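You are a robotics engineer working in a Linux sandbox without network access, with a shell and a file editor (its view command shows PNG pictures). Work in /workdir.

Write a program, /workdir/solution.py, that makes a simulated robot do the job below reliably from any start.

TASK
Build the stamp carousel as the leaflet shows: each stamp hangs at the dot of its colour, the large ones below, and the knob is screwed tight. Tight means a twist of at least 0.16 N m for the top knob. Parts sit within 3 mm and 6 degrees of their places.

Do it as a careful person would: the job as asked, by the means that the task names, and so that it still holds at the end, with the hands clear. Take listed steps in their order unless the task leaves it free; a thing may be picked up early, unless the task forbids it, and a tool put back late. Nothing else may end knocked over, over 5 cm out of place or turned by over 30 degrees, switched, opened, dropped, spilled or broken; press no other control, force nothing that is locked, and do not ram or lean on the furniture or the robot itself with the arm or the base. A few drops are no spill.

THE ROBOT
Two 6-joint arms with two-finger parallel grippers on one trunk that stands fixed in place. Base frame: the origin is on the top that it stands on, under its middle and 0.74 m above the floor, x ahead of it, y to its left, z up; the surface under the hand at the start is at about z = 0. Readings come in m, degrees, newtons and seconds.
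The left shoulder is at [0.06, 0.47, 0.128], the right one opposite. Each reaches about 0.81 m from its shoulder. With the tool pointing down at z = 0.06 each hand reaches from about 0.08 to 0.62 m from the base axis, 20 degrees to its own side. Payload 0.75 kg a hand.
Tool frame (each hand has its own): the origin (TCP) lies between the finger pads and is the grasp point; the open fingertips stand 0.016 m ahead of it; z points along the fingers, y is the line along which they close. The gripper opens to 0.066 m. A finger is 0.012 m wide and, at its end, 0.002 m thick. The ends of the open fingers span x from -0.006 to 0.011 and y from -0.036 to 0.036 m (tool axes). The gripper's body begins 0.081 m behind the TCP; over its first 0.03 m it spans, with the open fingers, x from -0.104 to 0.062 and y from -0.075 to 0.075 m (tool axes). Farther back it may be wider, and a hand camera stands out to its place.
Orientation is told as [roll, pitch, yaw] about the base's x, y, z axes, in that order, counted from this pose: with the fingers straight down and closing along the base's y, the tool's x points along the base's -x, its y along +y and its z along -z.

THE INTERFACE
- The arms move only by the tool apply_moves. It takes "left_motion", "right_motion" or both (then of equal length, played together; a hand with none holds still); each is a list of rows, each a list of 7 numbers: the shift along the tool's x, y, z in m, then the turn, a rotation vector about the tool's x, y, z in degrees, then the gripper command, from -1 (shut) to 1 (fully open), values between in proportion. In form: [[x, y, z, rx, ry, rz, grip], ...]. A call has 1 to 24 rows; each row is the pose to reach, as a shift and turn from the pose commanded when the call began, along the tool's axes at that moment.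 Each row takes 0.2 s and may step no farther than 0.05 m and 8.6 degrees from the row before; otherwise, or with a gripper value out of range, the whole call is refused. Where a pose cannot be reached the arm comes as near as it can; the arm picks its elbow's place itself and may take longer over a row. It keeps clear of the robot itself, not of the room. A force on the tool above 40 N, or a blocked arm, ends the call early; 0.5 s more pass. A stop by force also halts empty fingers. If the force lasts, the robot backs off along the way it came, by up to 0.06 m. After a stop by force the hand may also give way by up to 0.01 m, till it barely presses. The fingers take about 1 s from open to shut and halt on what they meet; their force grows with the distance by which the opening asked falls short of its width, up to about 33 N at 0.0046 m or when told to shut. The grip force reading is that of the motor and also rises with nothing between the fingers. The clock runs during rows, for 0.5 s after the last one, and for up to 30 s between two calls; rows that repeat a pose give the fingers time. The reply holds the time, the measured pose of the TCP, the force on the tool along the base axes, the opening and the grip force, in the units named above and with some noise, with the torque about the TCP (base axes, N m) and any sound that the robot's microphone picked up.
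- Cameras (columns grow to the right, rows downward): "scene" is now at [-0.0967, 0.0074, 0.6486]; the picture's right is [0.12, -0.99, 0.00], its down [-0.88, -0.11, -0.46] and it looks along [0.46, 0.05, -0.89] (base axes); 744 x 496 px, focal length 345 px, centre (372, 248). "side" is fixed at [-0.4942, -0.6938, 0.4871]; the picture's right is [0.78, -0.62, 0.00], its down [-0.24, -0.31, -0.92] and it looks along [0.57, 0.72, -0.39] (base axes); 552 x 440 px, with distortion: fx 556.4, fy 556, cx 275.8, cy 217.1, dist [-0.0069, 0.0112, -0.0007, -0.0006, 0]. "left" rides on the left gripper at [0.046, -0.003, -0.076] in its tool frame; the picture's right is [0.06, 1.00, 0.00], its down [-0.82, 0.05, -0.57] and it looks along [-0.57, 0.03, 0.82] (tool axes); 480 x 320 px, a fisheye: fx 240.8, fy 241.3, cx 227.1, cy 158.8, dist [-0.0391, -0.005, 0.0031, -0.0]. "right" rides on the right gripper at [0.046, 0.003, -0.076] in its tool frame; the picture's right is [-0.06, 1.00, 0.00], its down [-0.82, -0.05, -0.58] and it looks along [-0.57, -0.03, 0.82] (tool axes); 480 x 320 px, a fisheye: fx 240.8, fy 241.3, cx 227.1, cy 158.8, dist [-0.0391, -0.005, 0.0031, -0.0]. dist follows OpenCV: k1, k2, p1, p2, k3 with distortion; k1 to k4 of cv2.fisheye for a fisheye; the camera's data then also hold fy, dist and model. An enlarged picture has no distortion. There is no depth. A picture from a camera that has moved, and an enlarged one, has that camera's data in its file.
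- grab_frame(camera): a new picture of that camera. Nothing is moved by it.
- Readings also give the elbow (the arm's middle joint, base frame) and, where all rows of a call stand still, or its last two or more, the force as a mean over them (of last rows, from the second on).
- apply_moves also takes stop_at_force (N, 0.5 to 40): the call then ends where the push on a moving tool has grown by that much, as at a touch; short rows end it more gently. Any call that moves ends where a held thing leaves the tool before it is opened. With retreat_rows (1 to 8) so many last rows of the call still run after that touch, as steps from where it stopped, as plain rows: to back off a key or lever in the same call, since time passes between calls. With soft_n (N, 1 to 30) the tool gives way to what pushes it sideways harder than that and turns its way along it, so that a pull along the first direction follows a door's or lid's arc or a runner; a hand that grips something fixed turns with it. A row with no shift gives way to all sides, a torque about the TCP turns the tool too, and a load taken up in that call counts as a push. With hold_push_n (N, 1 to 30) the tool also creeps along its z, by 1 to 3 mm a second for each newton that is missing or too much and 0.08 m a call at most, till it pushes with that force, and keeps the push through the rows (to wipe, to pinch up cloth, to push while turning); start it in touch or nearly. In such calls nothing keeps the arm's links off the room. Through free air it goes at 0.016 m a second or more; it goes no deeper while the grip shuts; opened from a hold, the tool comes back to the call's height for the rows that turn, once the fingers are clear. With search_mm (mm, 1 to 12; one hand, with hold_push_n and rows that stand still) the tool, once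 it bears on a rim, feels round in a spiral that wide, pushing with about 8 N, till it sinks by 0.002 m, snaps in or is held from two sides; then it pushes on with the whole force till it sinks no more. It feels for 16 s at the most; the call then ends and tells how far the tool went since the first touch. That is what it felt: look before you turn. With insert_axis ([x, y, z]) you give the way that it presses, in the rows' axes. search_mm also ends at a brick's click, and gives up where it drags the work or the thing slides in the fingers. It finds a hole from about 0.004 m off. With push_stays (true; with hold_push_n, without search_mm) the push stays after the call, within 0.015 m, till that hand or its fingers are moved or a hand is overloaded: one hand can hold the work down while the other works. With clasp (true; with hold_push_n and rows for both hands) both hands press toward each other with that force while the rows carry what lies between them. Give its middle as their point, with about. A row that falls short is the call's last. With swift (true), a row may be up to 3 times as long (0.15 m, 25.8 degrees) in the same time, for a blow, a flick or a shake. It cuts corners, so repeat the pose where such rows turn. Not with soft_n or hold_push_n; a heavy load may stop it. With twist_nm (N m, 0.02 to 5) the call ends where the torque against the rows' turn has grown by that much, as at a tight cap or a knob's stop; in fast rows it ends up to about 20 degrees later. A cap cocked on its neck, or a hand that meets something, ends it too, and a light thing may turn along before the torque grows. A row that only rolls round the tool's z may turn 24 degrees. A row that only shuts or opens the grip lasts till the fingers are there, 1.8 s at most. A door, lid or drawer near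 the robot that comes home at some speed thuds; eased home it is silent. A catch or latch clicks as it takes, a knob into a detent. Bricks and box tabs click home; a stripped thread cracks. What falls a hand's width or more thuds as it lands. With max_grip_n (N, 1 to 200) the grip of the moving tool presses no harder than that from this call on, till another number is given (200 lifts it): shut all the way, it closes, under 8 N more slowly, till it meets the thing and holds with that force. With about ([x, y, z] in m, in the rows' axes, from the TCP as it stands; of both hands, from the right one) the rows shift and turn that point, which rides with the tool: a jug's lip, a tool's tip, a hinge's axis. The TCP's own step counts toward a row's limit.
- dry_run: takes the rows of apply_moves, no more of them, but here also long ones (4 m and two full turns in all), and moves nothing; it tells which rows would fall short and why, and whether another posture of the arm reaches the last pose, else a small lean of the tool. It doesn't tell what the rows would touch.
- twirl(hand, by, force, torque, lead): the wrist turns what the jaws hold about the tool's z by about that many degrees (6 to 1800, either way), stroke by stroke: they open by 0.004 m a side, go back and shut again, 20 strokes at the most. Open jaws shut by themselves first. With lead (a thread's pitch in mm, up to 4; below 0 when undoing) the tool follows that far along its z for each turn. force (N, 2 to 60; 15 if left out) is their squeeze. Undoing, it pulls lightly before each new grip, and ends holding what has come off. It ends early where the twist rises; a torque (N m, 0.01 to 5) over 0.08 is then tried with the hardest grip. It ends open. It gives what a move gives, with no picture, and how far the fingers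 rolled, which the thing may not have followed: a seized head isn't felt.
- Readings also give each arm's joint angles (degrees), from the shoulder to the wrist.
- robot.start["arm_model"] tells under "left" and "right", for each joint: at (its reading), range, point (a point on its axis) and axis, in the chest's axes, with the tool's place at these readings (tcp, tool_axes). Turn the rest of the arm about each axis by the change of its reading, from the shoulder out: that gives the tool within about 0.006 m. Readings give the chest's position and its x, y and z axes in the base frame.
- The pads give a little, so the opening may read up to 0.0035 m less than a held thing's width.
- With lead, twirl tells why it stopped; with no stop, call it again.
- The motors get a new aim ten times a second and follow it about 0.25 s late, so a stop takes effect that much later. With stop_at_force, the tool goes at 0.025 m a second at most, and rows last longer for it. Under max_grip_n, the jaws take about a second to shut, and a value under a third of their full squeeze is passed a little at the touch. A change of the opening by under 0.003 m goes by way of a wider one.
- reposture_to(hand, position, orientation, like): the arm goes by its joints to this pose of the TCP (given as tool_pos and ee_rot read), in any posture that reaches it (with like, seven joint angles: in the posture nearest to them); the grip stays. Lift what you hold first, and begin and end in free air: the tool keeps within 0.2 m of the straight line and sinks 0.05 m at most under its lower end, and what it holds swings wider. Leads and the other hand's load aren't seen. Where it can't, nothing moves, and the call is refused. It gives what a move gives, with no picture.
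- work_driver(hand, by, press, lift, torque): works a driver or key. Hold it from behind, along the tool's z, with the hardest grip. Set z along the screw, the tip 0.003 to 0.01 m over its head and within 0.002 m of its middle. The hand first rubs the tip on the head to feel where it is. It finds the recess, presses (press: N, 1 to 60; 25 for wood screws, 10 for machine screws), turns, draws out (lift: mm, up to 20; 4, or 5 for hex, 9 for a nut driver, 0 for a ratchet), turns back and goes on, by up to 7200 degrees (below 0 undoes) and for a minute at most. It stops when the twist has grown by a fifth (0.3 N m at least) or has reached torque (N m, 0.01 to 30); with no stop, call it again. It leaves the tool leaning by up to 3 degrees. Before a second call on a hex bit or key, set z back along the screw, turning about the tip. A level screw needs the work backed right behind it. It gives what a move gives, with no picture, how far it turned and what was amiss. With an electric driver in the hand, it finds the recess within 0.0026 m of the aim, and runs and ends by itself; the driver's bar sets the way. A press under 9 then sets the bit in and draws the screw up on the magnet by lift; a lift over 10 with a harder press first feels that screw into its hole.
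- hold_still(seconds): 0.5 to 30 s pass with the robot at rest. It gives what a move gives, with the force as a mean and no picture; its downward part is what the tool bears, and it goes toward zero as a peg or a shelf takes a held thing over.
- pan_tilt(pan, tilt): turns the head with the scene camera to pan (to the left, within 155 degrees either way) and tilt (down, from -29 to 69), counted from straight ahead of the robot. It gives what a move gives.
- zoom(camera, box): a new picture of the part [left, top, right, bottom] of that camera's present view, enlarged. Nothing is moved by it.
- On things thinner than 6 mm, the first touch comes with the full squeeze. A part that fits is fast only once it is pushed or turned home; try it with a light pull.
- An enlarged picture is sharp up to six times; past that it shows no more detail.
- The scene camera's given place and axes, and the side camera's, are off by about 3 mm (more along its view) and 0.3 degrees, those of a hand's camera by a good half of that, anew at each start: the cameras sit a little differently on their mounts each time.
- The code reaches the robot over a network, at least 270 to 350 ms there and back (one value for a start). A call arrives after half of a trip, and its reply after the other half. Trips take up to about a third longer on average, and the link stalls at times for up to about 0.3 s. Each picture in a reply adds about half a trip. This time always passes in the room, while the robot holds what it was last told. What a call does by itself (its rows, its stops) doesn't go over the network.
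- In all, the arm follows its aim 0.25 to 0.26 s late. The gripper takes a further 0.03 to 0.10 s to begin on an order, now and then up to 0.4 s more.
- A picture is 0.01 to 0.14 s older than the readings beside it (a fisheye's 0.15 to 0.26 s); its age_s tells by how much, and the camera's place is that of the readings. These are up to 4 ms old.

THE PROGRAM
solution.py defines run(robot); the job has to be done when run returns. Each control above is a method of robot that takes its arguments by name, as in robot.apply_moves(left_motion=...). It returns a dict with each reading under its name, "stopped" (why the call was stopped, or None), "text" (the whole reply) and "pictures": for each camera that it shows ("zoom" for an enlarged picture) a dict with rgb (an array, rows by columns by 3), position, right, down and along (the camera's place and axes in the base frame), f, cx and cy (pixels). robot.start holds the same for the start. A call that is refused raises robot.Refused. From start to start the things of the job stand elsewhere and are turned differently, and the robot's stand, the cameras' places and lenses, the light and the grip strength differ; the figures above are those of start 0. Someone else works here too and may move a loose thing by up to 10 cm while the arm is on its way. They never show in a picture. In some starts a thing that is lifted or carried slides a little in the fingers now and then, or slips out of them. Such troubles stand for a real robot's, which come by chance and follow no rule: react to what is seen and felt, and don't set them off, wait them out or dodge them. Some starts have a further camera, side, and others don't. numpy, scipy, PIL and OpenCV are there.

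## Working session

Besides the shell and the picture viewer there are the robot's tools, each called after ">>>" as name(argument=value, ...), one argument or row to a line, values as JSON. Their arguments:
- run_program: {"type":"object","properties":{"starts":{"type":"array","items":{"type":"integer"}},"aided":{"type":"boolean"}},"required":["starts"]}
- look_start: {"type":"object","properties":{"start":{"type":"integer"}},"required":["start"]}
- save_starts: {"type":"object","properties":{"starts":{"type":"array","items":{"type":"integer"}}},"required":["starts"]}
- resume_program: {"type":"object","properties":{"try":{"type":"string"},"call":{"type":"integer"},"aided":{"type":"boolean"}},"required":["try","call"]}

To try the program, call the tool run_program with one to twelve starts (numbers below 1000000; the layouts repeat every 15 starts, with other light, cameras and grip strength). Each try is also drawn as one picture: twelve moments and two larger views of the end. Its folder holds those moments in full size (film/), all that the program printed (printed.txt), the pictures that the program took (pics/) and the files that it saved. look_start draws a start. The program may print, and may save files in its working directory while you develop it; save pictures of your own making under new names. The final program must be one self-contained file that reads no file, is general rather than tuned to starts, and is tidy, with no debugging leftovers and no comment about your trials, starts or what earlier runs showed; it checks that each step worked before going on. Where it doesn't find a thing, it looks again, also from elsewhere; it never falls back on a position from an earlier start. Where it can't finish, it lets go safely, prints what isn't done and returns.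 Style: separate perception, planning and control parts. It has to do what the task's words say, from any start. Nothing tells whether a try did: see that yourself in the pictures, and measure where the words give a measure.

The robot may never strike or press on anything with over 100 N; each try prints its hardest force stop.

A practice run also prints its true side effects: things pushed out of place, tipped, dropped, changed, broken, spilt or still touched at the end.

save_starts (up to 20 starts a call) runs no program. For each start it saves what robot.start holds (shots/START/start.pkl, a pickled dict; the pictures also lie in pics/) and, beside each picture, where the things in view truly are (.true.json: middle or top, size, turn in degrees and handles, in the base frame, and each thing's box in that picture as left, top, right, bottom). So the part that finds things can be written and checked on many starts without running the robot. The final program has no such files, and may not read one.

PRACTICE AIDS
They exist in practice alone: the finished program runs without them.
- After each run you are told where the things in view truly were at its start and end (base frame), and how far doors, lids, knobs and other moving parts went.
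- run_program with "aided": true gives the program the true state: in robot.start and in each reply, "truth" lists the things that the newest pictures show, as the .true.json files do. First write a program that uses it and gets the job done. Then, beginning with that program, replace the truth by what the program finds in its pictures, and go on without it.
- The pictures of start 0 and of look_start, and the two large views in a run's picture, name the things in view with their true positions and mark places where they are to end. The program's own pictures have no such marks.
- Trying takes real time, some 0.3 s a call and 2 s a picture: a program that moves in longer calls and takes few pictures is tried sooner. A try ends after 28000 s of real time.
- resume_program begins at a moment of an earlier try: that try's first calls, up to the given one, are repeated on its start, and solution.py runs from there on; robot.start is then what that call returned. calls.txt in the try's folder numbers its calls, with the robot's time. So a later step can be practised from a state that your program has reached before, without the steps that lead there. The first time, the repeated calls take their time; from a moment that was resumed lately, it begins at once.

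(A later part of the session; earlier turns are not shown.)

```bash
            self.line_up()
        with arm.leaving_by(self.way_out):
            self.slide_home(release)
        self.let_go()

    def line_up(self):
        """Brings the stamp's neck before the mouth of its slot."""
        arm, plan, stamp = self.arm, self.plan, self.stamp
        arm.travel(self.at(plan.angle(stamp), plan.outside))
        self.look()
        mouth = self.at(plan.angle(stamp), self.wheel.plate.radius + 7 * MM)
        arm.glide(mouth)
        arm.settle(mouth, stamp.local(UP * 0.024), 1.5, 2)

    def slide_home(self, release):
        """Slides the neck in over the lips, turns the wheel with it, and lowers the head."""
        arm, plan, stamp, seat = self.arm, self.plan, self.stamp, self.wheel.plate.seat
        entry = plan.angle(stamp)
        arm.glide(*(self.at(angle, seat + 2.5 * MM) for angle in np.linspace(entry, release, 9)),
                  self.at(release, seat + 0.8 * MM, 6 * MM), pace=0.006)
        self.wheel.spin(release - entry)
        self.look()
        if norm(stamp.misfit[:2]) > 7 * MM:
            raise Setback(f"the {stamp.name} has not gone into its slot")
        release = plan.angle(stamp)
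        arm.settle(self.at(release, seat + 0.5 * MM, 5 * MM), stamp.local(UP * HEAD_BOTTOM), 0.9, 2)
        arm.glide(self.at(release, seat + 0.5 * MM, 0), pace=0.003)

    def let_go(self):
        arm, stamp = self.arm, self.stamp
        stamp.attach(self.wheel)
        stamp.loosen(stamp.sway(1, 1.5))
        arm.grip(opening_for(stamp))
        arm.glide(arm.pose + UP * 0.028, pace=0.012)
        if not self.world.sight(self.look(), stamp, slack=stamp.sway(2, 5), least=0.5):
            self.world.lose(stamp)
        if not self.wheel.holds(stamp):
            raise Setback(f"the {stamp.name} does not hang right")


class Tightener:
    """Screws down the knob that stands on the post."""

    STROKE = 160
    HOME = 171.5 * MM
    TWIST = 0.3

    def __init__(self, handler):
        self.handler, self.world, self.knob = handler, handler.world, handler.world.knob
        self.arm = min(handler.arms.values(), key=lambda arm: norm(arm.pose.p - self.knob.handle))
        self.drags = []

    def round_knob(self):
        """The tool's pose in line with the post, with the knob between the pads."""
        R = turn(swing(self.arm.pose.axis, -UP)) @ self.arm.pose.R
        return Pose(self.knob.handle - R @ KNOB.pad, R)

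    def take_anew(self, back):
        """Opens, rolls the wrist back, and centres the fingers on the knob as it now stands."""
        arm, world, knob = self.arm, self.world, self.knob
        arm.grip((KNOB.grip_width + 10) * MM)
        arm.roll(-back - arm.tool.q[5] / DEG)
        self.drags.append(abs(arm.twist))
        view = arm.camera.view(world.small_wheel.skin, 0.005)
        world.foot.loosen(spread([1, 1, 0], [0, 0, 2]))
        knob.loosen(spread([0.1, 0.1, 1], 0.2))
        world.sight_wheel(view, world.small_wheel)
        if not world.sight(view, knob, slack=knob.sway(2, 3)):
            world.lose(knob)
            raise Setback("the knob does not show on the post")
        arm.settle(self.round_knob(), KNOB.pad, 1.2, 1.5)

    def pull_tight(self):
        """Turns on in small steps with a firm grip while the knob resists; whether it got tight."""
        arm, twists = self.arm, []
        arm.grip(0, FIRM_GRIP + 5)
        while len(twists) < 2 or (np.mean(twists[-2:]) > 0.06 and len(twists) < 24):
            arm.roll(3)
            twists.append(arm.twist - np.median(self.drags))
            if sum(twists[-3:]) / 3 >= self.TWIST:
                return True
        return False

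    def tighten(self):
        """Runs the knob down in a grip light enough to slip at the end, then pulls it tight."""
        if norm(self.arm.pose.p - self.knob.handle) > 0.015:
            self.arm = self.handler.nearest_arm(self.knob.handle)
            self.arm.opening = opening_for(self.knob)
            self.arm.travel(self.round_knob() + HOVER)
            self.world.sight_wheel(self.arm.camera.view(self.world.small_wheel.skin, 0.005),
                                   self.world.small_wheel)
            self.arm.glide(self.round_knob())
        arm = self.arm
        try:
            for _ in range(18):
                self.take_anew(self.STROKE / 2)
                if self.knob.local.p[2] < self.HOME and self.pull_tight():
                    return
                arm.grip(0, LIGHT_GRIP)
                arm.roll(self.STROKE / 2 - arm.tool.q[5] / DEG)
            raise Setback("the knob does not get tight")
        finally:
            arm.grip(opening_for(self.knob))
            arm.glide(arm.pose + UP * 0.028)


E
cat > src/90_job.py <<'E'
class Job:
    """Works through the leaflet, and picks up the work again after a setback."""

    PATIENCE = 7
    MOST_STEPS = 90

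    def __init__(self, robot):
        self.robot, self.handler = robot, Handler(robot)
        self.world = self.handler.world
        self.inspected = []
        self.tight = False

    def steps_left(self):
        """(what, how) for each step that is not done, in the leaflet's order."""
        handler, world = self.handler, self.world
        if not handler.stamp_arm:
            yield "finding the parts", handler.survey
        for sleeve, wheel in zip((world.short_sleeve, world.long_sleeve), world.wheels):
            for part in (sleeve, wheel):
                if not part.fitted:
                    yield f"putting on the {part.name}", partial(self.thread, part)
            names = [stamp.name for stamp in wheel.stamps if not wheel.holds(stamp)]
            if wheel not in self.inspected:
                if names:
                    yield f"hanging the {', '.join(names)}", partial(self.hang_next, wheel)
                yield f"checking the {wheel.name}", partial(self.inspect, wheel)
        if not world.knob.fitted:
            yield "putting on the knob", self.start_knob
        if not self.tight:
            yield "tightening the knob", self.tighten

    def thread(self, part):
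        self.world.take_stock([other for other in self.world.kit
                               if other.loose and other.bearer is self.world.foot])
        Threader(self.handler).thread(part)

    def hang_next(self, wheel):
        Hanger(self.handler, wheel).hang_next()

    def inspect(self, wheel):
        self.handler.park()
        self.world.review_carousel()
        self.world.take_stock(wheel.stamps)
        if any(stamp.lost for stamp in wheel.stamps):
            raise Setback(f"a stamp is missing from the {wheel.name}")
        self.inspected.append(wheel)

    def start_knob(self):
        Threader(self.handler).start(self.world.knob)
        self.world.knob.attach(self.world.foot)

    def tighten(self):
        Tightener(self.handler).tighten()
        self.tight = True

    def recover(self):
        """Steps back and looks at how things now stand."""
        self.handler.park()
        if not self.world.foot.lost:
            self.world.review_carousel()
        self.world.take_stock([part for part in self.world.kit if part.loose and part.bearer])
        self.world.search()

    def finish(self):
        """Puts down whatever is held, takes the hands clear and tells how the job stands."""
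        for _ in range(3):
            with suppress(Setback, self.robot.Refused):
                for arm in self.handler.arms.values():
                    if arm.load:
                        self.handler.set_down(arm)
                self.handler.park()
        left = [what for what, _ in self.steps_left()]
        print("Not done: " + "; ".join(left) if left else "The carousel is built and the knob is tight.")

    def run(self):
        setbacks = 0
        for _ in range(self.MOST_STEPS):
            what, how = next(self.steps_left(), (None, None))
            if how is None or setbacks >= self.PATIENCE:
                break
            try:
                if setbacks:
                    self.recover()
                    what, how = next(self.steps_left())
                how()
                setbacks = 0
            except (Setback, self.robot.Refused) as trouble:
                print(f"Setback: {trouble}")
                setbacks += 1
        self.finish()


def run(robot):
    Job(robot).run()
E
cd dev && python3 - <<'E'
from ed import *
sub('src/10_geometry.py','import contextmanager','import contextmanager, suppress')
sub('src/50_survey.py','''        view = self.overhead.view(np.vstack([part.skin for part in parts]), 0.01)
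''','''        view = parts and self.overhead.view(np.vstack([part.skin for part in parts]), 0.01)
''')
sub('src/70_arm.py','''part.kind.grip_width) < 4
''','''part.kind.grip_width) < 4

    def holds_well(self):
        """Whether the load sits in the fingers about as it is meant to."""
        part = self.load
        askew = np.arccos(-part.local.axis[2]) / DEG - part.kind.leans[0]
        slid = norm(self.pose.inv()(part.handle) - part.kind.pad)
        return isinstance(part, Wheel) or (abs(askew) < 22 and slid < 7 * MM)
''')
# hook
sub('dev/hook.py','-p.parent.seat(p)','-p.parent.hook(p)')
sub('dev/hook.py',"_hs=hand_shape","_NAMES[id(PEG)]='PEG'\n_hs=hand_shape")
sub('dev/hook.py',"        if isinstance(x,Shape): return _NAMES[id(x)]+'.shape'","        if isinstance(x,Shape): n=_NAMES[id(x)]; return n if n=='PEG' else 'MAST[%s][0]'%n[4:] if n[:4]=='MAST' else n+'.shape'")
sub('dev/lib.py',"else MAST[","else PEG if x['n']=='PEG' else MAST[")
cut('dev/hook.py',"for _n in ('orient'","def run(robot)","""for _n in ('thread','hang_next','inspect','start_knob','recover','tighten','finish'): _wrap(Job,_n,before=_snap(_n))
for _n in ('orient','take','set_down','look_closer','spot_from'): _wrap(Handler,_n,before=lambda s,*a,_n=_n,**k: log('  --',_n,*[getattr(x,'name',getattr(x,'hand','')) for x in a]))
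_wrap(Arm,'roll',lambda r,A,d: log('    roll %.0f twist %.2f'%(d,A.twist),[(t['centre'][:2],t['yaw']) for t in (_S['robot'].truth or [])[:1]]))
_wrap(World,'lose',lambda r,W,p: log('  LOSE',p.name,P(p.pose),TR(p)))
def _sb(self,m): Exception.__init__(self,m); log('SETBACK',m)
Setback.__init__=_sb
_M=[]
_wrap(World,'match',lambda r,W,v,p,*a,**k: _M.append('%s:%d %.2f/%d'%(''.join(w[:2] for w in p.name.split()[:2]),r._n,r.share,r.support)))
_wrap(World,'take_stock',lambda r,W,p: log('    stock',*_M),lambda *a: _M.clear())
""")
sub('dev/hook.py',"            _rec('call',_S['call'],name,kw,{k:v for k,v in r.items() if k!='pictures'})","            _rec('call',_S['call'],name,kw,{k:v for k,v in r.items() if k!='pictures' and 'of its own' not in k})")
E
cd .. && ./mk && python3 -m pyflakes solution.py 2>/dev/null | head; cat src/*.py | wc -l
```

```text
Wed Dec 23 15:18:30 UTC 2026
2227
```

```bash
cd /workdir && ls && wc -l src/*.py && cat mk && cat src/10_geometry.py src/20_chain.py src/30_shapes.py
```

```text
__pycache__
dev
mk
mont.py
old
pics
runs
shots
solution.py
src
start0
   137 src/10_geometry.py
    51 src/20_chain.py
   211 src/30_shapes.py
   148 src/35_parts.py
   249 src/40_views.py
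   163 src/45_belief.py
   361 src/50_survey.py
   211 src/60_planning.py
   145 src/70_arm.py
   193 src/75_handling.py
   264 src/80_steps.py
    94 src/90_job.py
  2227 total
#!/bin/bash
cd /workdir; cat src/*.py $1 dev/hook.py > solution.py; python3 -m py_compile solution.py; date
import itertools
from contextlib import contextmanager, suppress
from dataclasses import dataclass
from functools import partial

import cv2
import numpy as np
from scipy.linalg import block_diag
from scipy.optimize import linear_sum_assignment
from scipy.spatial.transform import Rotation

# =============================================================================
# Geometry
# =============================================================================

MM = 1e-3
DEG = np.pi / 180
UP = np.array([0.0, 0.0, 1.0])
TOOL_DOWN = np.diag([-1.0, 1.0, -1.0])
norm = np.linalg.norm


def unit(v):
    v = np.asarray(v, float)
    return v / np.maximum(norm(v, axis=-1, keepdims=True), 1e-12)


def skew(v):
    return np.array([[0, -v[2], v[1]], [v[2], 0, -v[0]], [-v[1], v[0], 0]])


def turn(v):
    """Rotation matrix of a rotation vector."""
    angle = norm(v)
    if angle < 1e-12:
        return np.eye(3)
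    k = skew(np.asarray(v) / angle)
    return np.eye(3) + np.sin(angle) * k + (1 - np.cos(angle)) * k @ k


def rotvec(R):
    return Rotation.from_matrix(R).as_rotvec()


def swing(a, b):
    """Rotation vector of the shortest turn that takes direction a to b."""
    c = np.cross(a, b)
    return unit(c) * np.arctan2(norm(c), np.dot(a, b))


def wrap(angle):
    return (angle + np.pi) % (2 * np.pi) - np.pi


def heading(angle):
    return np.array([np.cos(angle), np.sin(angle), 0.0])


def bearing(v):
    return float(np.arctan2(v[1], v[0]))


def flat(v):
    return np.asarray(v) * [1, 1, 0]


def leaning(towards, lean):
    """Tool axes with level jaws and the fingers leaning from straight down to a bearing."""
    return turn(UP * towards) @ turn([0, -lean, 0]) @ TOOL_DOWN


def spread(shift, angle):
    """Covariance of a pose from standard deviations in mm and degrees."""
    return np.diag(np.r_[np.ones(3) * shift * MM, np.ones(3) * angle * DEG] ** 2)


class Pose:
    """A rigid placement: position p and axes R."""

    def __init__(self, p=(0, 0, 0), R=None):
        self.p = np.array(p, float)
        self.R = np.eye(3) if R is None else np.array(R, float)

    def __call__(self, points):
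        return np.asarray(points) @ self.R.T + self.p

    def __matmul__(self, other):
        return Pose(self(other.p), self.R @ other.R)

    def __add__(self, shift):
        return Pose(self.p + shift, self.R)

    def inv(self):
        return Pose(-self.R.T @ self.p, self.R.T)

    def moved(self, step):
        """This pose after a shift and a turn about its origin, both in outer axes."""
        return Pose(self.p + step[:3], turn(step[3:]) @ self.R)

    def step_to(self, other):
        return np.r_[other.p - self.p, rotvec(other.R @ self.R.T)]

    def turned(self, v, about):
        R = turn(v)
        return Pose(about + R @ (self.p - about), R @ self.R)

    def towards(self, other, pitch, angle):
        """Even steps along the straight way to another pose, that one included."""
        step = self.step_to(other)
        count = int(max(norm(step[:3]) / pitch, norm(step[3:]) / angle)) + 1
        return [self.moved(step * (k + 1) / count) for k in range(count)]

    @property
    def axis(self):
        return self.R[:, 2]

    @property
    def tilt(self):
        return float(np.arccos(np.clip(self.R[2, 2], -1, 1)))

    @property
    def yaw(self):
        return bearing(self.R[:, 0])


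def carry_twist(origin, to):
    """Matrix that restates a small shift and turn about one point as one about another."""
    A = np.eye(6)
    A[:3, 3:] = -skew(np.asarray(to) - origin)
    return A


def turn_twist(R):
    """Matrix that restates a small shift and turn in outer axes."""
    return block_diag(R, R)


class Chain:
    """Kinematics of one arm: waist, shoulder, elbow, forearm roll, wrist bend and wrist roll."""

    def __init__(self, start, hand):
        model = start["arm_model"][hand]
        shoulder, elbow, wrist = (np.array(model["point"][k]) for k in (1, 3, 5))
        self.shoulder = shoulder + start["chest position"]
        self.upper, self.fore = norm(elbow - shoulder), norm(wrist - elbow)
        self.hand = norm(model["tcp"] - wrist)
        ahead = np.cross(model["axis"][1], UP)
        self.crook = (np.arctan2((elbow - shoulder) @ ahead, (elbow - shoulder)[2])
                      - model["at"][1] * DEG)
        self.limits = np.array(model["range"])[[0, 1, 3, 4, 5, 6]] * DEG

    def links(self, q):
        """The tool's pose, and each joint's axis with a point on it."""
        waist = turn(UP * q[0])
        elbow = self.shoulder + self.upper * waist @ turn([0, q[1] + self.crook, 0])[:, 2]
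        fore = waist @ turn([0, q[1] + q[2], 0]) @ turn(UP * q[3])
        wrist = elbow + self.fore * fore[:, 2]
        R = fore @ turn([0, q[4], 0]) @ turn(UP * q[5])
        axes = np.array([UP, waist[:, 1], waist[:, 1], fore[:, 2], fore[:, 1], R[:, 2]])
        points = np.array([self.shoulder, self.shoulder, elbow, wrist, wrist, wrist])
        return Pose(wrist + self.hand * R[:, 2], R), axes, points

    def pose(self, q):
        return self.links(q)[0]

    def jacobian(self, q):
        pose, axes, points = self.links(q)
        return np.vstack([np.cross(axes, pose.p - points).T, axes.T])

    def joints(self, pose):
        """Joint angles for a pose, with the elbow up and the wrist bent forwards."""
        d = pose.p - self.hand * pose.axis - self.shoulder
        a, b, c = self.upper, self.fore, norm(d)
        lift = np.arccos(np.clip((a * a + c * c - b * b) / (2 * a * c), -1, 1))
        bend = np.arccos(np.clip((c * c - a * a - b * b) / (2 * a * b), -1, 1))
        q = [bearing(d), np.arctan2(norm(d[:2]), d[2]) - lift - self.crook, bend + self.crook]
        W = (turn(UP * q[0]) @ turn([0, q[1] + q[2], 0])).T @ pose.R
        return np.array([*q, np.arctan2(W[1, 2], W[0, 2]), np.arccos(np.clip(W[2, 2], -1, 1)),
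                         np.arctan2(W[2, 1], -W[2, 0])])

    def loads(self, q):
        """Roughly the torque of the arm's own weight on each joint, in N m."""
        pose, axes, points = self.links(q)
        weights = [(6.0, points[2], 1), (8.0, points[3], 2), (3.4, pose.p, 5)]
        return np.array([sum(axes[j] @ np.cross(at - points[j], -w * UP)
                             for w, at, last in weights if j <= last) for j in range(6)])


# =============================================================================
# Perception: shapes and the edges that they show
# =============================================================================


def beyond(*excess):
    """Distance from a solid, given how far points lie outside it in square directions."""
    excess = np.array(excess)
    return norm(np.maximum(excess, 0), axis=0) + np.minimum(excess.max(0), 0)


def cylinder_gap(points, radius, low, high):
    return beyond(np.hypot(points[:, 0], points[:, 1]) - radius,
                  np.maximum(low - points[:, 2], points[:, 2] - high))


class Piece:
    """A piece of a shape; by default it shows, hides and fills nothing."""

    skin = np.zeros((0, 3))

    def edges(self, eye):
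        """Points of the outline as seen from eye, and the outline's direction at them."""
        return np.zeros((2, 0, 3))

    def hides(self, points, eye):
        """Which points lie behind this piece."""
        return np.zeros(len(points), bool)

    def gap(self, points):
        """How far points are from this piece."""
        return np.full(len(points), np.inf)


class Lathe(Piece):
    """A convex turned solid about z, from its (radius, height) profile in mm, bottom to top."""

    def __init__(self, profile, pitch=1.2):
        self.r, self.z = np.array(profile, float).T * MM
        self.pitch = pitch * MM
        levels = np.linspace(self.z[0], self.z[-1], 2 + int(np.ptp(self.z) / (15 * MM)))
        self.skin = np.vstack([ring(self.r.max() / MM, z / MM, pitch=8).points for z in levels])

    def gap(self, points):
        return cylinder_gap(points, self.r.max(), self.z[0], self.z[-1])

    def edges(self, eye):
        r = np.r_[0, self.r, 0]
        z = np.r_[self.z[0], self.z, self.z[-1]]
        nr, nz = np.diff(z), -np.diff(r)
        reach = np.maximum(nr * np.hypot(eye[0], eye[1]), 1e-12)
        half = np.arccos(np.clip((nr * r[:-1] + nz * (z[:-1] - eye[2])) / reach, -1, 1))
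        r, z, half = np.repeat(self.r, 2), np.repeat(self.z, 2), np.repeat(half, 2)[1:-1]
        along = np.r_[0, np.cumsum(norm([np.diff(r), np.diff(z), r[1:] * np.diff(half)], axis=0))]
        count = max(4, int(along[-1] / self.pitch))
        at = (np.arange(count) + 0.5) * along[-1] / count
        at = at[np.sin(np.interp(at, along, half)) > 1e-6]

        def trace(s, side):
            angle = bearing(eye) + side * np.interp(s, along, half)
            radius = np.interp(s, along, r)
            return np.c_[radius * np.cos(angle), radius * np.sin(angle), np.interp(s, along, z)]

        points = [trace(at, side) for side in (1, -1)]
        ways = [side * (trace(at + 1e-4, side) - trace(at - 1e-4, side)) for side in (1, -1)]
        return np.vstack(points), unit(np.vstack(ways))

    def hides(self, points, eye, margin=0.4 * MM):
        d = eye - points
        dz = np.where(np.abs(d[:, 2]) < 1e-9, 1e-9, d[:, 2])
        a, b = (self.z[0] - points[:, 2]) / dz, (self.z[-1] - points[:, 2]) / dz
        first, last = np.maximum(np.minimum(a, b), 0), np.minimum(np.maximum(a, b), 1)
        nearest = -(points[:, :2] * d[:, :2]).sum(1) / np.maximum((d[:, :2] ** 2).sum(1), 1e-12)
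        tries = [nearest] + [(z - points[:, 2]) / dz for z in self.z]
        q = points + np.clip(tries, first, np.maximum(first, last))[..., None] * d
        inside = np.hypot(q[..., 0], q[..., 1]) < np.interp(q[..., 2], self.z, self.r) + margin
        return inside.any(0) & (last > first + 1e-4)


class Curve(Piece):
    """A fixed edge, such as a printed dot or the mouth of a bore, seen from its +z side."""

    def __init__(self, points, ways):
        self.points, self.ways = points, unit(ways)

    def edges(self, eye):
        if unit(eye - self.points[0])[2] < 0.08:
            return self.points[:0], self.ways[:0]
        return self.points, self.ways


def ring(radius, z, centre=(0, 0), pitch=1.2):
    angle = np.linspace(0, 2 * np.pi, max(12, int(2 * np.pi * radius / pitch)), endpoint=False)
    c, s = np.cos(angle), np.sin(angle)
    return Curve(np.c_[centre[0] + radius * c, centre[1] + radius * s, 0 * c + z] * MM,
                 np.c_[-s, c, 0 * c])


def polyline(corners, pitch=1.2):
    """Evenly spaced points and directions along corners given in mm."""
    points, ways = [], []
    for a, b in itertools.pairwise(np.array(corners, float)):
        count = max(1, round(norm(b - a) / pitch))
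        points += [a + (b - a) * (k + 0.5) / count for k in range(count)]
        ways += [b - a] * count
    return np.array(points) * MM, unit(ways)


class Plate(Piece):
    """The slotted disc of a wheel."""

    def __init__(self, radius, slots, seat, thick, half_slot, flare, half_mouth):
        self.radius, self.slots, self.seat = radius * MM, slots, seat * MM
        self.thick, self.half_slot = thick * MM, half_slot * MM
        mouth = np.sqrt(radius ** 2 - half_mouth ** 2)
        corners = [(mouth, -half_mouth), (radius - flare, -half_slot)]
        corners += [(seat - half_slot * np.sin(a), -half_slot * np.cos(a))
                    for a in np.linspace(0, np.pi, 11)]
        corners += [(radius - flare, half_slot)]
        start = np.arcsin(half_mouth / radius)
        corners += [(radius * np.cos(a), radius * np.sin(a))
                    for a in np.linspace(start, 2 * np.pi / slots - start, 25)]
        points, ways = polyline([(x, y, thick) for x, y in corners], 1.6)
        turns = [turn(UP * 2 * np.pi * k / slots) for k in range(slots)]
        self.points = np.vstack([points @ R.T for R in turns])
        self.ways = np.vstack([ways @ R.T for R in turns])
        self.skin = np.vstack([ring(r, 0, pitch=10).points for r in np.arange(radius, 15, -12)])

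    def gap(self, points):
        return cylinder_gap(points, self.radius, 0, self.thick)

    def edges(self, eye):
        """The upper edge where the side wall is out of sight, and both edges where it shows."""
        facing = (np.cross(self.ways, UP) * unit(eye - self.points)).sum(1)
        lower = self.points - UP * self.thick
        upper_seen = (facing < 0) | (facing > 0.35)
        lower_seen = (facing >= 0) & ~self.hides(lower, eye)
        return (np.vstack([self.points[upper_seen], lower[lower_seen]]),
                np.vstack([self.ways[upper_seen], self.ways[lower_seen]]))

    def hides(self, points, eye):
        d = eye - points
        hidden = np.zeros(len(points), bool)
        for z in (0, self.thick):
            t = (z - points[:, 2]) / np.where(np.abs(d[:, 2]) < 1e-9, 1e-9, d[:, 2])
            q = points + t[:, None] * d
            r = np.hypot(q[:, 0], q[:, 1])
            angle = wrap(np.arctan2(q[:, 1], q[:, 0]) * self.slots) / self.slots
            in_slot = np.hypot(np.minimum(r * np.cos(angle) - self.seat, 0),
                               r * np.sin(angle)) < self.half_slot
            near_mouth = (r > self.radius - 6 * MM) & (np.abs(r * np.sin(angle)) < 7 * MM)
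            hidden |= (t > 1e-4) & (t < 1) & (r < self.radius) & ~in_slot & ~near_mouth
        return hidden


class Box(Piece):
    """A block between two corners given in mm."""

    def __init__(self, low, high):
        self.low, self.high = np.minimum(low, high) * MM, np.maximum(low, high) * MM
        ticks = [np.linspace(a, b, 2 + int((b - a) / (16 * MM)))
                 for a, b in zip(self.low, self.high)]
        lattice = np.array(list(itertools.product(*ticks)))
        self.skin = lattice[self.gap(lattice) > -1e-6]

    def gap(self, points):
        return beyond(*np.maximum(self.low - points, points - self.high).T)

    def hides(self, points, eye):
        a, b = ((side - points) / (eye - points + 1e-12) for side in (self.low, self.high))
        return np.maximum(np.minimum(a, b).max(1), 1e-3) < np.minimum(np.maximum(a, b).min(1), 1)


class Shape:
    """A rigid thing made of named pieces that hide one another."""

    def __init__(self, **pieces):
        self.pieces = pieces
        self.skin = np.vstack([piece.skin for piece in pieces.values()])
        self.middle = (self.skin.min(0) + self.skin.max(0)) / 2
        self.size = norm(self.skin - self.middle, axis=1).max()

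    def gap(self, points):
        return np.min([piece.gap(points) for piece in self.pieces.values()], axis=0)

    def edges(self, eye):
        """Visible edge points, their directions and the names of their pieces."""
        found = [(name, *piece.edges(eye)) for name, piece in self.pieces.items()]
        points = np.vstack([f[1] for f in found])
        ways = np.vstack([f[2] for f in found])
        names = np.concatenate([np.full(len(f[1]), f[0], object) for f in found])
        seen = np.ones(len(points), bool)
        for name, piece in self.pieces.items():
            seen &= (names == name) | ~piece.hides(points, eye)
        return points[seen], ways[seen], names[seen]

    def hides(self, points, eye):
        return np.any([piece.hides(points, eye) for piece in self.pieces.values()], axis=0)


def gaps(points, solids, horizon=0.04):
    """How far each point is from the nearest of some (shape, pose), up to the horizon."""
    least = np.full(len(points), horizon)
    for shape, pose in solids:
        apart = points - pose(shape.middle)
        near = np.einsum("ij,ij->i", apart, apart) < (shape.size + horizon) ** 2
        if near.any():
            least[near] = np.minimum(least[near], shape.gap(pose.inv()(points[near])))
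    return least
```

```bash
cd /workdir && cat src/35_parts.py src/40_views.py
```

```text
def dome(radius, z, flat_radius, top):
    return [(flat_radius + (radius - flat_radius) * np.cos(a), z + (top - z) * np.sin(a))
            for a in np.linspace(0, np.pi / 2, 5)]


def stamp_shape(head, base):
    return Shape(head=Lathe([(head - 0.5, 33.5), (head, 34), *dome(head, 48.2, head - 4.2, 52.3),
                             (0.1, 53)]),
                 neck=Lathe([(4, 14.2), (4, 33.5)]),
                 base=Lathe([(base, 3), (base, 11.3), (base - 1.2, 12.6), (4, 14.2)]),
                 sole=Lathe([(base - 1, 0), (base - 1, 3)]))


def sleeve_shape(length):
    return Shape(tube=Lathe([(9.4, 0), (9.9, 0.5), (9.9, length - 0.5), (9.4, length)]),
                 bore=ring(5.15, length))


def wheel_shape(radius, slots, seat, dot_circle, dot):
    dots = {f"dot{k}": ring(dot, 4, dot_circle * heading(2 * np.pi * k / slots), 1.6)
            for k in range(slots)}
    return Shape(plate=Plate(radius, slots, seat, 4, 4.55, 5.3, 6.75),
                 hub=Lathe([(9.75, 4), (9.75, 20)]), bore=ring(5.15, 20), **dots)


def leaflet_shape():
    """The sheet, known by its lower edge, its plan view and its drawings of the foot."""
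    angles = np.linspace(0, 2 * np.pi, 25)
    ovals = [np.c_[x + a * np.cos(angles), y + b * np.sin(angles), 0 * angles]
             for x, y, a, b in ((49.5, -100.5, 34, 34), (204, 152, 13.5, 21), (204, 50.5, 13.5, 21))]
    points, ways = zip(polyline([(4, -210, 0), (4, 210, 0)], 9), *(polyline(o, 4) for o in ovals))
    return Shape(sheet=Box((0, -212, -40), (305, 212, -1)),
                 drawing=Curve(np.vstack(points), np.vstack(ways)))


def hand_shape(width):
    """The gripper at an opening, in the tool's frame."""
    pieces = dict(rail=Box((-30, -75, -115), (30, 75, -72)),
                  wrist=Box((-35, -35, -200), (35, 35, -115)),
                  camera=Box((30, -22, -120), (62, 22, -70)),
                  bracket=Box((-75, -23, -140), (-30, 23, -112)),
                  bracket_end=Box((-104, -23, -135), (-75, 23, -96)))
    for side, (tip, root) in itertools.product((1, -1), itertools.pairwise(range(0, 90, 11))):
        pieces[f"finger {side} {tip}"] = Box(
            (-0.36 * root, side * (width / 2 / MM + 0.1 * tip), 16 - root),
            (7.5 + 0.2 * root, side * (width / 2 / MM + 0.44 * root), 16 - tip))
    return Shape(**pieces)


def upright(*yaws):
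    return [Pose(R=turn(UP * yaw * DEG)) for yaw in yaws or (0,)]


def lying(height, dip, span=360):
    """Stances of a round part on its side, its origin at height mm, its top end dip degrees down."""
    return [yaw @ Pose(UP * height * MM, turn([0, (90 + dip) * DEG, 0]))
            for yaw in upright(*range(0, span, 12))]


PAINTS = {"red": (0.82, 0.22, 0.2), "orange": (1.0, 0.55, 0.2), "yellow": (1.0, 0.86, 0.24),
          "green": (0.27, 0.6, 0.25), "teal": (0.25, 0.78, 0.76), "blue": (0.22, 0.38, 0.8),
          "purple": (0.52, 0.31, 0.71), "pink": (0.98, 0.6, 0.74), "white": (1.0, 1.0, 1.0),
          "brass": (0.66, 0.47, 0.19), "silver": (0.67, 0.59, 0.47), "wood": (0.92, 0.76, 0.48)}


@dataclass(eq=False)
class Kind:
    """A sort of part. Lengths in mm, leans of the fingers in degrees."""

    name: str
    shape: Shape
    stances: list
    toppled: list = ()
    colours: tuple = (None,)
    seat: float = 0
    grip_height: float = 0
    grip_width: float = 0
    leans: tuple = ()
    pinch: tuple = (2.4, 0, 10.5)

    @property
    def pad(self):
        """The point of the tool at which the part's handle is held."""
        return np.array(self.pinch) * MM


LARGE_STAMP = Kind("large stamp", stamp_shape(11.4, 16), upright(), lying(17.3, 7.1),
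                   ("red", "orange", "yellow", "green", "teal", "blue", "purple", "pink"),
                   seat=40.5, grip_height=43.5, grip_width=22.8, leans=(10, 0, -12))
SMALL_STAMP = Kind("small stamp", stamp_shape(8.4, 10), upright(), lying(10.5, 2.5),
                   ("white", "red", "yellow", "green", "blue"),
                   seat=118.5, grip_height=43.5, grip_width=16.8, leans=(10, 0, -12))
SHORT_SLEEVE = Kind("short sleeve", sleeve_shape(48), upright(), lying(9.9, 0, 180), ("brass",),
                    seat=22, grip_height=38, grip_width=19.8, leans=(32,))
LONG_SLEEVE = Kind("long sleeve", sleeve_shape(58), upright(), lying(9.9, 0, 180), ("silver",),
                   seat=90, grip_height=44, grip_width=19.8, leans=(28,))
LARGE_WHEEL = Kind("large wheel", wheel_shape(82, 8, 66.75, 46.2, 7.55), upright(*range(0, 45, 3)),
                   seat=70, grip_height=14, grip_width=19.5, leans=(25, 20))
SMALL_WHEEL = Kind("small wheel", wheel_shape(50, 5, 37.75, 23.2, 5.55), upright(*range(0, 72, 6)),
                   seat=148, grip_height=14, grip_width=19.5, leans=(20,))
KNOB = Kind("knob",
            Shape(stem=Lathe([(8.4, 0), (8.9, 0.5), (8.9, 13.4)]),
                  cap=Lathe([(9.4, 13.4), (13.8, 17.5), *dome(13.8, 26.1, 10.6, 30.4), (0.1, 31)])),
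            upright(), lying(13.8, 0) + lying(8.6, -15.6), ("brass",),
            seat=174, grip_height=23, grip_width=27.6, leans=(0,), pinch=(0, 0, 3))
FOOT = Kind("foot",
            Shape(disc=Lathe([(62, 0), (62, 7.6), (60.5, 9.1), (40, 14), (16, 18)], 3),
                  collar=Lathe([(16, 18), (14, 22)], 2),
                  post=Lathe([(5, 22), (5, 168), (4, 169)], 2),
                  thread=Lathe([(4, 169), (4, 180), (3, 181)], 0.6),
                  tip=ring(3, 181, pitch=0.6)),
            upright())
LEAFLET = Kind("leaflet", leaflet_shape(),
               [yaw @ Pose(R=turn([0, -59.5 * DEG, 0])) for yaw in upright(*range(-14, 15, 2))])
POST_TOP = 181 * MM
BOARD_TOP = 8 * MM
HEAD_BOTTOM = 33.5 * MM
PEG = Shape(peg=Lathe([(4.5, 0), (4.5, 10)]))
MAST = [(Shape(base=Lathe([(53, 0), (53, 50)]), joint=Lathe([(48, 50), (48, 108)])), Pose()),
        (Shape(pole=Lathe([(22, 0), (22, 400)])), Pose([0, 0, 0.1], turn([0, -16 * DEG, 0])))]


class Fingers:
    """Both fingers at an opening, in the tool's frame, as their hand's camera sees them."""

    CORNERS = np.array([(-22.3, 5.79, -42), (-1.42, -0.05, 15.67), (6.07, 0, 15.71),
                        (8.36, 1.45, 16), (16, 18.26, -22)])
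    middle, size = np.zeros(3), 0.2

    def __init__(self, width):
        self.sides = [(self.CORNERS + [0, width / 2 / MM, 0]) * [1, side, 1] for side in (1, -1)]

    def edges(self, eye):
        lines = [polyline(part, 1.5) for c in self.sides for part in (c[:3], c[3:])]
        points = np.vstack([line[0] for line in lines])
        return points, np.vstack([line[1] for line in lines]), np.full(len(points), "finger")

    def hides(self, points, eye):
        hidden = np.zeros(len(points), bool)
        for corners in self.sides:
            c = corners * MM - eye
            walls = unit(np.cross(c[[0, 1, 3]], c[[1, 2, 4]]))
            walls *= np.sign(walls @ (c[0] + c[4]))[:, None]
            hidden |= (unit(points - eye) @ walls.T > -0.012).all(1)
        return hidden & ((np.abs(points[:, 1]) > self.sides[0][2, 1] * MM - 2 * MM)
                         | (points[:, 2] > 0.01) | (points[:, 0] < 0))


# =============================================================================
# Perception: pictures, and fitting shapes to their edges
# =============================================================================


class View:
    """A picture with its lens, and the camera's pose (x right, y down, z ahead)."""

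    def __init__(self, picture, camera=None):
        self.camera = camera
        self.rgb = np.ascontiguousarray(picture["rgb"], np.uint8)
        self.size = np.array(self.rgb.shape[1::-1])
        self.focal = np.array([picture["f"], picture.get("fy", picture["f"])])
        self.centre = np.array([picture["cx"], picture["cy"]])
        self.fisheye = picture["dist"] if picture.get("model") == "fisheye" else None
        axes = np.c_[picture["right"], picture["down"], picture["along"]]
        self.pose = Pose(picture["position"], Rotation.from_matrix(axes).as_matrix())
        self._tones = self._ridges = None

    def project(self, points):
        """Array coordinates (column, row) of points."""
        q = (np.asarray(points) - self.pose.p) @ self.pose.R
        if self.fisheye is None:
            plane = q[..., :2] / np.maximum(q[..., 2:], 1e-4)
        else:
            angle = np.arctan2(norm(q[..., :2], axis=-1, keepdims=True), q[..., 2:])
            plane = unit(q[..., :2]) * angle * np.polyval([*self.fisheye[::-1], 1], angle ** 2)
        return plane * self.focal + self.centre - 0.5

    def rays(self, pixels):
        plane = (np.asarray(pixels, float) + 0.5 - self.centre) / self.focal
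        if self.fisheye is not None:
            bent = angle = norm(plane, axis=-1, keepdims=True)
            for _ in range(6):
                angle = bent / np.polyval([*self.fisheye[::-1], 1], angle ** 2)
            plane = unit(plane) * np.tan(np.minimum(angle, 1.5))
        return unit(np.concatenate([plane, np.ones_like(plane[..., :1])], -1)) @ self.pose.R.T

    def on_level(self, pixels, z):
        rays = self.rays(pixels)
        return self.pose.p + rays * (z - self.pose.p[2]) / rays[..., 2:]

    def shows(self, pixels, border=3):
        return ((pixels > border) & (pixels < self.size - 1 - border)).all(-1)

    def paint(self, centre, radius):
        """The median colour of a round patch, against the camera's white."""
        ticks = np.linspace(-1, 1, 9)
        disc = np.array([(a, b, 0) for a in ticks for b in ticks if a * a + b * b <= 1])
        pixels = self.project(centre + radius * disc @ self.pose.R.T)
        return np.median(sample(self.rgb, pixels), axis=0) / self.camera.white

    @property
    def tones(self):
        """The picture in Lab, with colour weighted up against shading."""
        if self._tones is None:
            lab = cv2.cvtColor(self.rgb.astype(np.float32) / 255, cv2.COLOR_RGB2Lab)
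            self._tones = cv2.GaussianBlur(lab * np.float32([1, 1.4, 1.4]), (0, 0), 0.8)
        return self._tones

    @property
    def ridges(self):
        """Thin edges as a field of doubled angles, of nearly equal weight, weak or strong."""
        if self._ridges is None:
            soft = cv2.GaussianBlur(self.tones, (0, 0), 0.8)
            gx, gy = (cv2.Sobel(soft, cv2.CV_32F, *d, scale=1 / 8) for d in ((1, 0), (0, 1)))
            xx, xy, yy = (gx * gx).sum(2), (gx * gy).sum(2), (gy * gy).sum(2)
            power = xx + yy
            angle = 0.5 * np.arctan2(2 * xy, xx - yy)
            u, v = np.meshgrid(*(np.arange(n, dtype=np.float32) for n in self.size))
            beside = [cv2.remap(power, u + k * np.cos(angle), v + k * np.sin(angle),
                                cv2.INTER_LINEAR) for k in (-1, 1, -3, 3)]
            crest = (power >= beside[0]) & (power >= beside[1])
            weight = crest / (power + beside[2] + beside[3] + 0.4)
            self._ridges = np.dstack([(xx - yy) * weight, 2 * xy * weight]).astype(np.float32)
        return self._ridges


def sample(image, pixels):
    """Image values at an array of (column, row) positions."""
    pixels = np.asarray(pixels, np.float32)
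    grid = pixels.reshape(len(pixels), -1, 2)
    values = cv2.remap(image, grid, None, cv2.INTER_LINEAR, borderMode=cv2.BORDER_REPLICATE)
    return values.reshape(pixels.shape[:-1] + image.shape[2:])


def colour_gap(seen, name):
    """How unlike a named paint a colour is, allowing for shade and for some sheen."""
    seen, paint = ((c - np.mean(c)) / max(np.max(c), 0.05) for c in (seen, np.array(PAINTS[name])))
    strength = np.clip(seen @ paint / max(paint @ paint, 1e-9), 0.7, 1.15)
    return norm(seen - strength * paint)


class Outline:
    """The edges that things should show in a view: points, pixels and normals in the picture.

    Things and screens are (shape, pose); screens only hide.
    """

    def __init__(self, view, things, screens=()):
        points, ways, names, owners = [], [], [], []
        for k, (shape, pose) in enumerate(things):
            p, w, n = shape.edges(pose.inv()(view.pose.p))
            points.append(pose(p))
            ways.append(w @ pose.R.T)
            names.append(n)
            owners.append(np.full(len(p), k))
        points, ways, owners = np.vstack(points), np.vstack(ways), np.concatenate(owners)
        keep = np.flatnonzero(view.shows(view.project(points)))
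        for k, (shape, pose) in enumerate([*things, *screens]):
            others = keep[owners[keep] != k]
            if len(others):
                back = pose.inv()
                keep = np.setdiff1d(keep, others[shape.hides(back(points[others]),
                                                             back(view.pose.p))])
        self.points, self.owners = points[keep], owners[keep]
        self.names = np.concatenate(names)[keep]
        self.pixels = view.project(self.points)
        self.ways = unit(view.project(self.points + 1e-4 * ways[keep]) - self.pixels)
        self.normals = self.ways[:, ::-1] * [-1, 1]

    def __len__(self):
        return len(self.points)

    def best_shifts(self, view, reach, blur, count):
        """The shifts in pixels, within reach, that lay this outline best on the edges."""
        field = cv2.GaussianBlur(view.ridges, (0, 0), blur)
        stride = max(1, int(blur * 0.8))
        n = int(reach / stride) + 1
        pad = n * stride
        field = cv2.copyMakeBorder(field, pad, pad, pad, pad, cv2.BORDER_CONSTANT)
        score = np.zeros((2 * n + 1, 2 * n + 1), np.float32)
        every = max(1, len(self) // 400)
        for (u, v), (nx, ny) in zip(np.rint(self.pixels[::every]).astype(int),
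                                    self.normals[::every]):
            window = field[v:v + 2 * pad + 1:stride, u:u + 2 * pad + 1:stride]
            score += np.maximum(window @ np.float32([nx * nx - ny * ny, 2 * nx * ny]), 0)
        shifts = np.dstack(np.meshgrid(*[np.arange(-n, n + 1) * stride] * 2))
        score *= np.maximum(1 - 0.2 * (norm(shifts, axis=2) / pad) ** 2, 0)
        peaks = score >= cv2.dilate(score, np.ones((5, 5)))
        order = np.argsort(-score[peaks])[:count]
        return shifts[peaks][order[score[peaks][order] >= 0.7 * score.max()]]

    def offsets(self, view, reach):
        """For each point the distance along its normal to the likeliest edge, and its weight."""
        steps = np.arange(-int(reach) - 3, int(reach) + 4)
        across = self.pixels[:, None] + steps[:, None] * self.normals[:, None]
        lanes = [sample(view.tones, across + k * self.ways[:, None]) for k in (-1.3, 0, 1.3)]
        mean = sum(lanes) / 3
        slope = norm(mean[:, 2:] - mean[:, :-2], axis=2) / 2
        askew = norm(lanes[2] - lanes[0], axis=2)[:, 2:-2] / 2.6
        left, mid, right = slope[:, :-2], slope[:, 1:-1], slope[:, 2:]
        bend = np.maximum(2 * mid - left - right, 1e-6)
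        place = steps[2:-2] + np.clip(0.5 * (right - left) / bend, -0.5, 0.5)
        crest = (mid >= left) & (mid >= right) & (askew < 0.5 * mid + 0.1)
        sure = crest * mid ** 2 / (mid ** 2 + 0.7) * bend / (bend + 0.15)
        best = np.argmax(sure * mid ** 0.25 * np.exp(-(place / reach) ** 2), axis=1)
        rows = np.arange(len(best))
        return place[rows, best], sure[rows, best]


class Fit:
    """A pose found from edges: its covariance, and the share of the outline that was seen."""

    def __init__(self, guess, cov, step=(0,) * 6, info=None, outline=None, hits=None):
        self.guess, self.step, self.pose = guess, np.array(step), guess.moved(np.array(step))
        self.cov, self.info, self.outline, self.hits = cov, info, outline, hits
        self.support = 0.0 if hits is None else float(hits.sum())
        self.share = self.support / len(hits) if self.support else 0.0

    def share_of(self, name):
        if self.hits is None or not (self.outline.names == name).any():
            return 0.0
        return float(self.hits[self.outline.names == name].mean())


def pixel_slopes(view, points, origin):
    """How the pixels of points move with a shift and a turn about origin: (n, 2, 6)."""
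    base = view.project(points)
    by_shift = np.stack([(view.project(points + 1e-5 * e) - base) / 1e-5 for e in np.eye(3)], 2)
    return np.concatenate([by_shift, np.cross((points - origin)[:, None], by_shift)], 2)


def fit_pose(view, things, guess, cov, screens=(), tries=3):
    """Finds the pose of a frame from the edges of things that are fixed in it.

    guess and cov are what is known beforehand; things are placed in that frame, screens outside.
    """
    prior = np.linalg.inv(cov)

    def outline_at(step):
        pose = guess.moved(step)
        return Outline(view, [(shape, pose @ local) for shape, local in things], screens)

    def settle(step, reach):
        while True:
            outline = outline_at(step)
            if len(outline) < 10:
                return Fit(guess, cov)
            offset, sure = outline.offsets(view, reach)
            rows = np.einsum("ni,nij->nj", outline.normals,
                             pixel_slopes(view, outline.points, guess.p + step[:3]))
            change = np.zeros(6)
            for width in (0.7 * reach, 0.45 * reach, 0.3 * reach, 0.3 * reach):
                miss = offset - rows @ change
                weight = sure / (1 + (miss / width) ** 2) ** 2
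                info = (rows.T * weight) @ rows / max(1, weight.sum() / 25) / (0.4 * reach) ** 2
                change += np.linalg.solve(info + prior, info_times(rows, weight, miss, reach)
                                          - prior @ (step + change))
            step = step + change
            if reach <= 2:
                hits = (np.abs(offset - rows @ change) < 1.3) * np.minimum(1, 2 * sure)
                return Fit(guess, np.linalg.inv(info + prior), step, info, outline, hits)
            reach = max(2, reach * 0.72)

    def info_times(rows, weight, miss, reach):
        return rows.T @ (weight * miss) / max(1, weight.sum() / 25) / (0.4 * reach) ** 2

    outline = outline_at(np.zeros(6))
    if len(outline) < 10:
        return Fit(guess, cov)
    slopes = pixel_slopes(view, outline.points, guess.p)
    whole = slopes.mean(0)
    doubt = whole @ cov @ whole.T + np.eye(2)
    gain = cov @ whole.T @ np.linalg.inv(doubt)
    rows = np.einsum("ni,nij->nj", outline.normals, slopes)
    warp = np.sqrt(np.einsum("ni,ij,nj->n", rows, cov - gain @ whole @ cov, rows).mean())
    reach = min(3 * np.sqrt(np.linalg.eigvalsh(doubt)[-1]), 160)
    best, best_merit = Fit(guess, cov), 0
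    for shift in outline.best_shifts(view, reach, np.clip(0.7 * warp, 1.5, 4), tries):
        fit = settle(gain @ shift, np.clip(3 * warp, 5, 16))
        merit = fit.support / (1 + fit.step @ prior @ fit.step / 100)
        if merit > best_merit:
            best, best_merit = fit, merit
    return best


def box_round(view, points, margin, aspect):
    """The box of a whole picture that shows points with margin metres round them."""
    points = np.atleast_2d(points)
    pixels = view.project(points) + 0.5
    pad = margin * view.focal[0] / norm(points - view.pose.p, axis=1, keepdims=True)
    low, high = (np.clip(p, 0, view.size) for p in ((pixels - pad).min(0), (pixels + pad).max(0)))
    half = np.array([aspect, 1]) * np.clip(((high - low) / [aspect, 1]).max() / 2,
                                           view.size[1] / 12, view.size[1] / 2)
    middle = np.clip((low + high) / 2, half, view.size - half)
    return [int(round(x)) for x in (*(middle - half), *(middle + half))]
```

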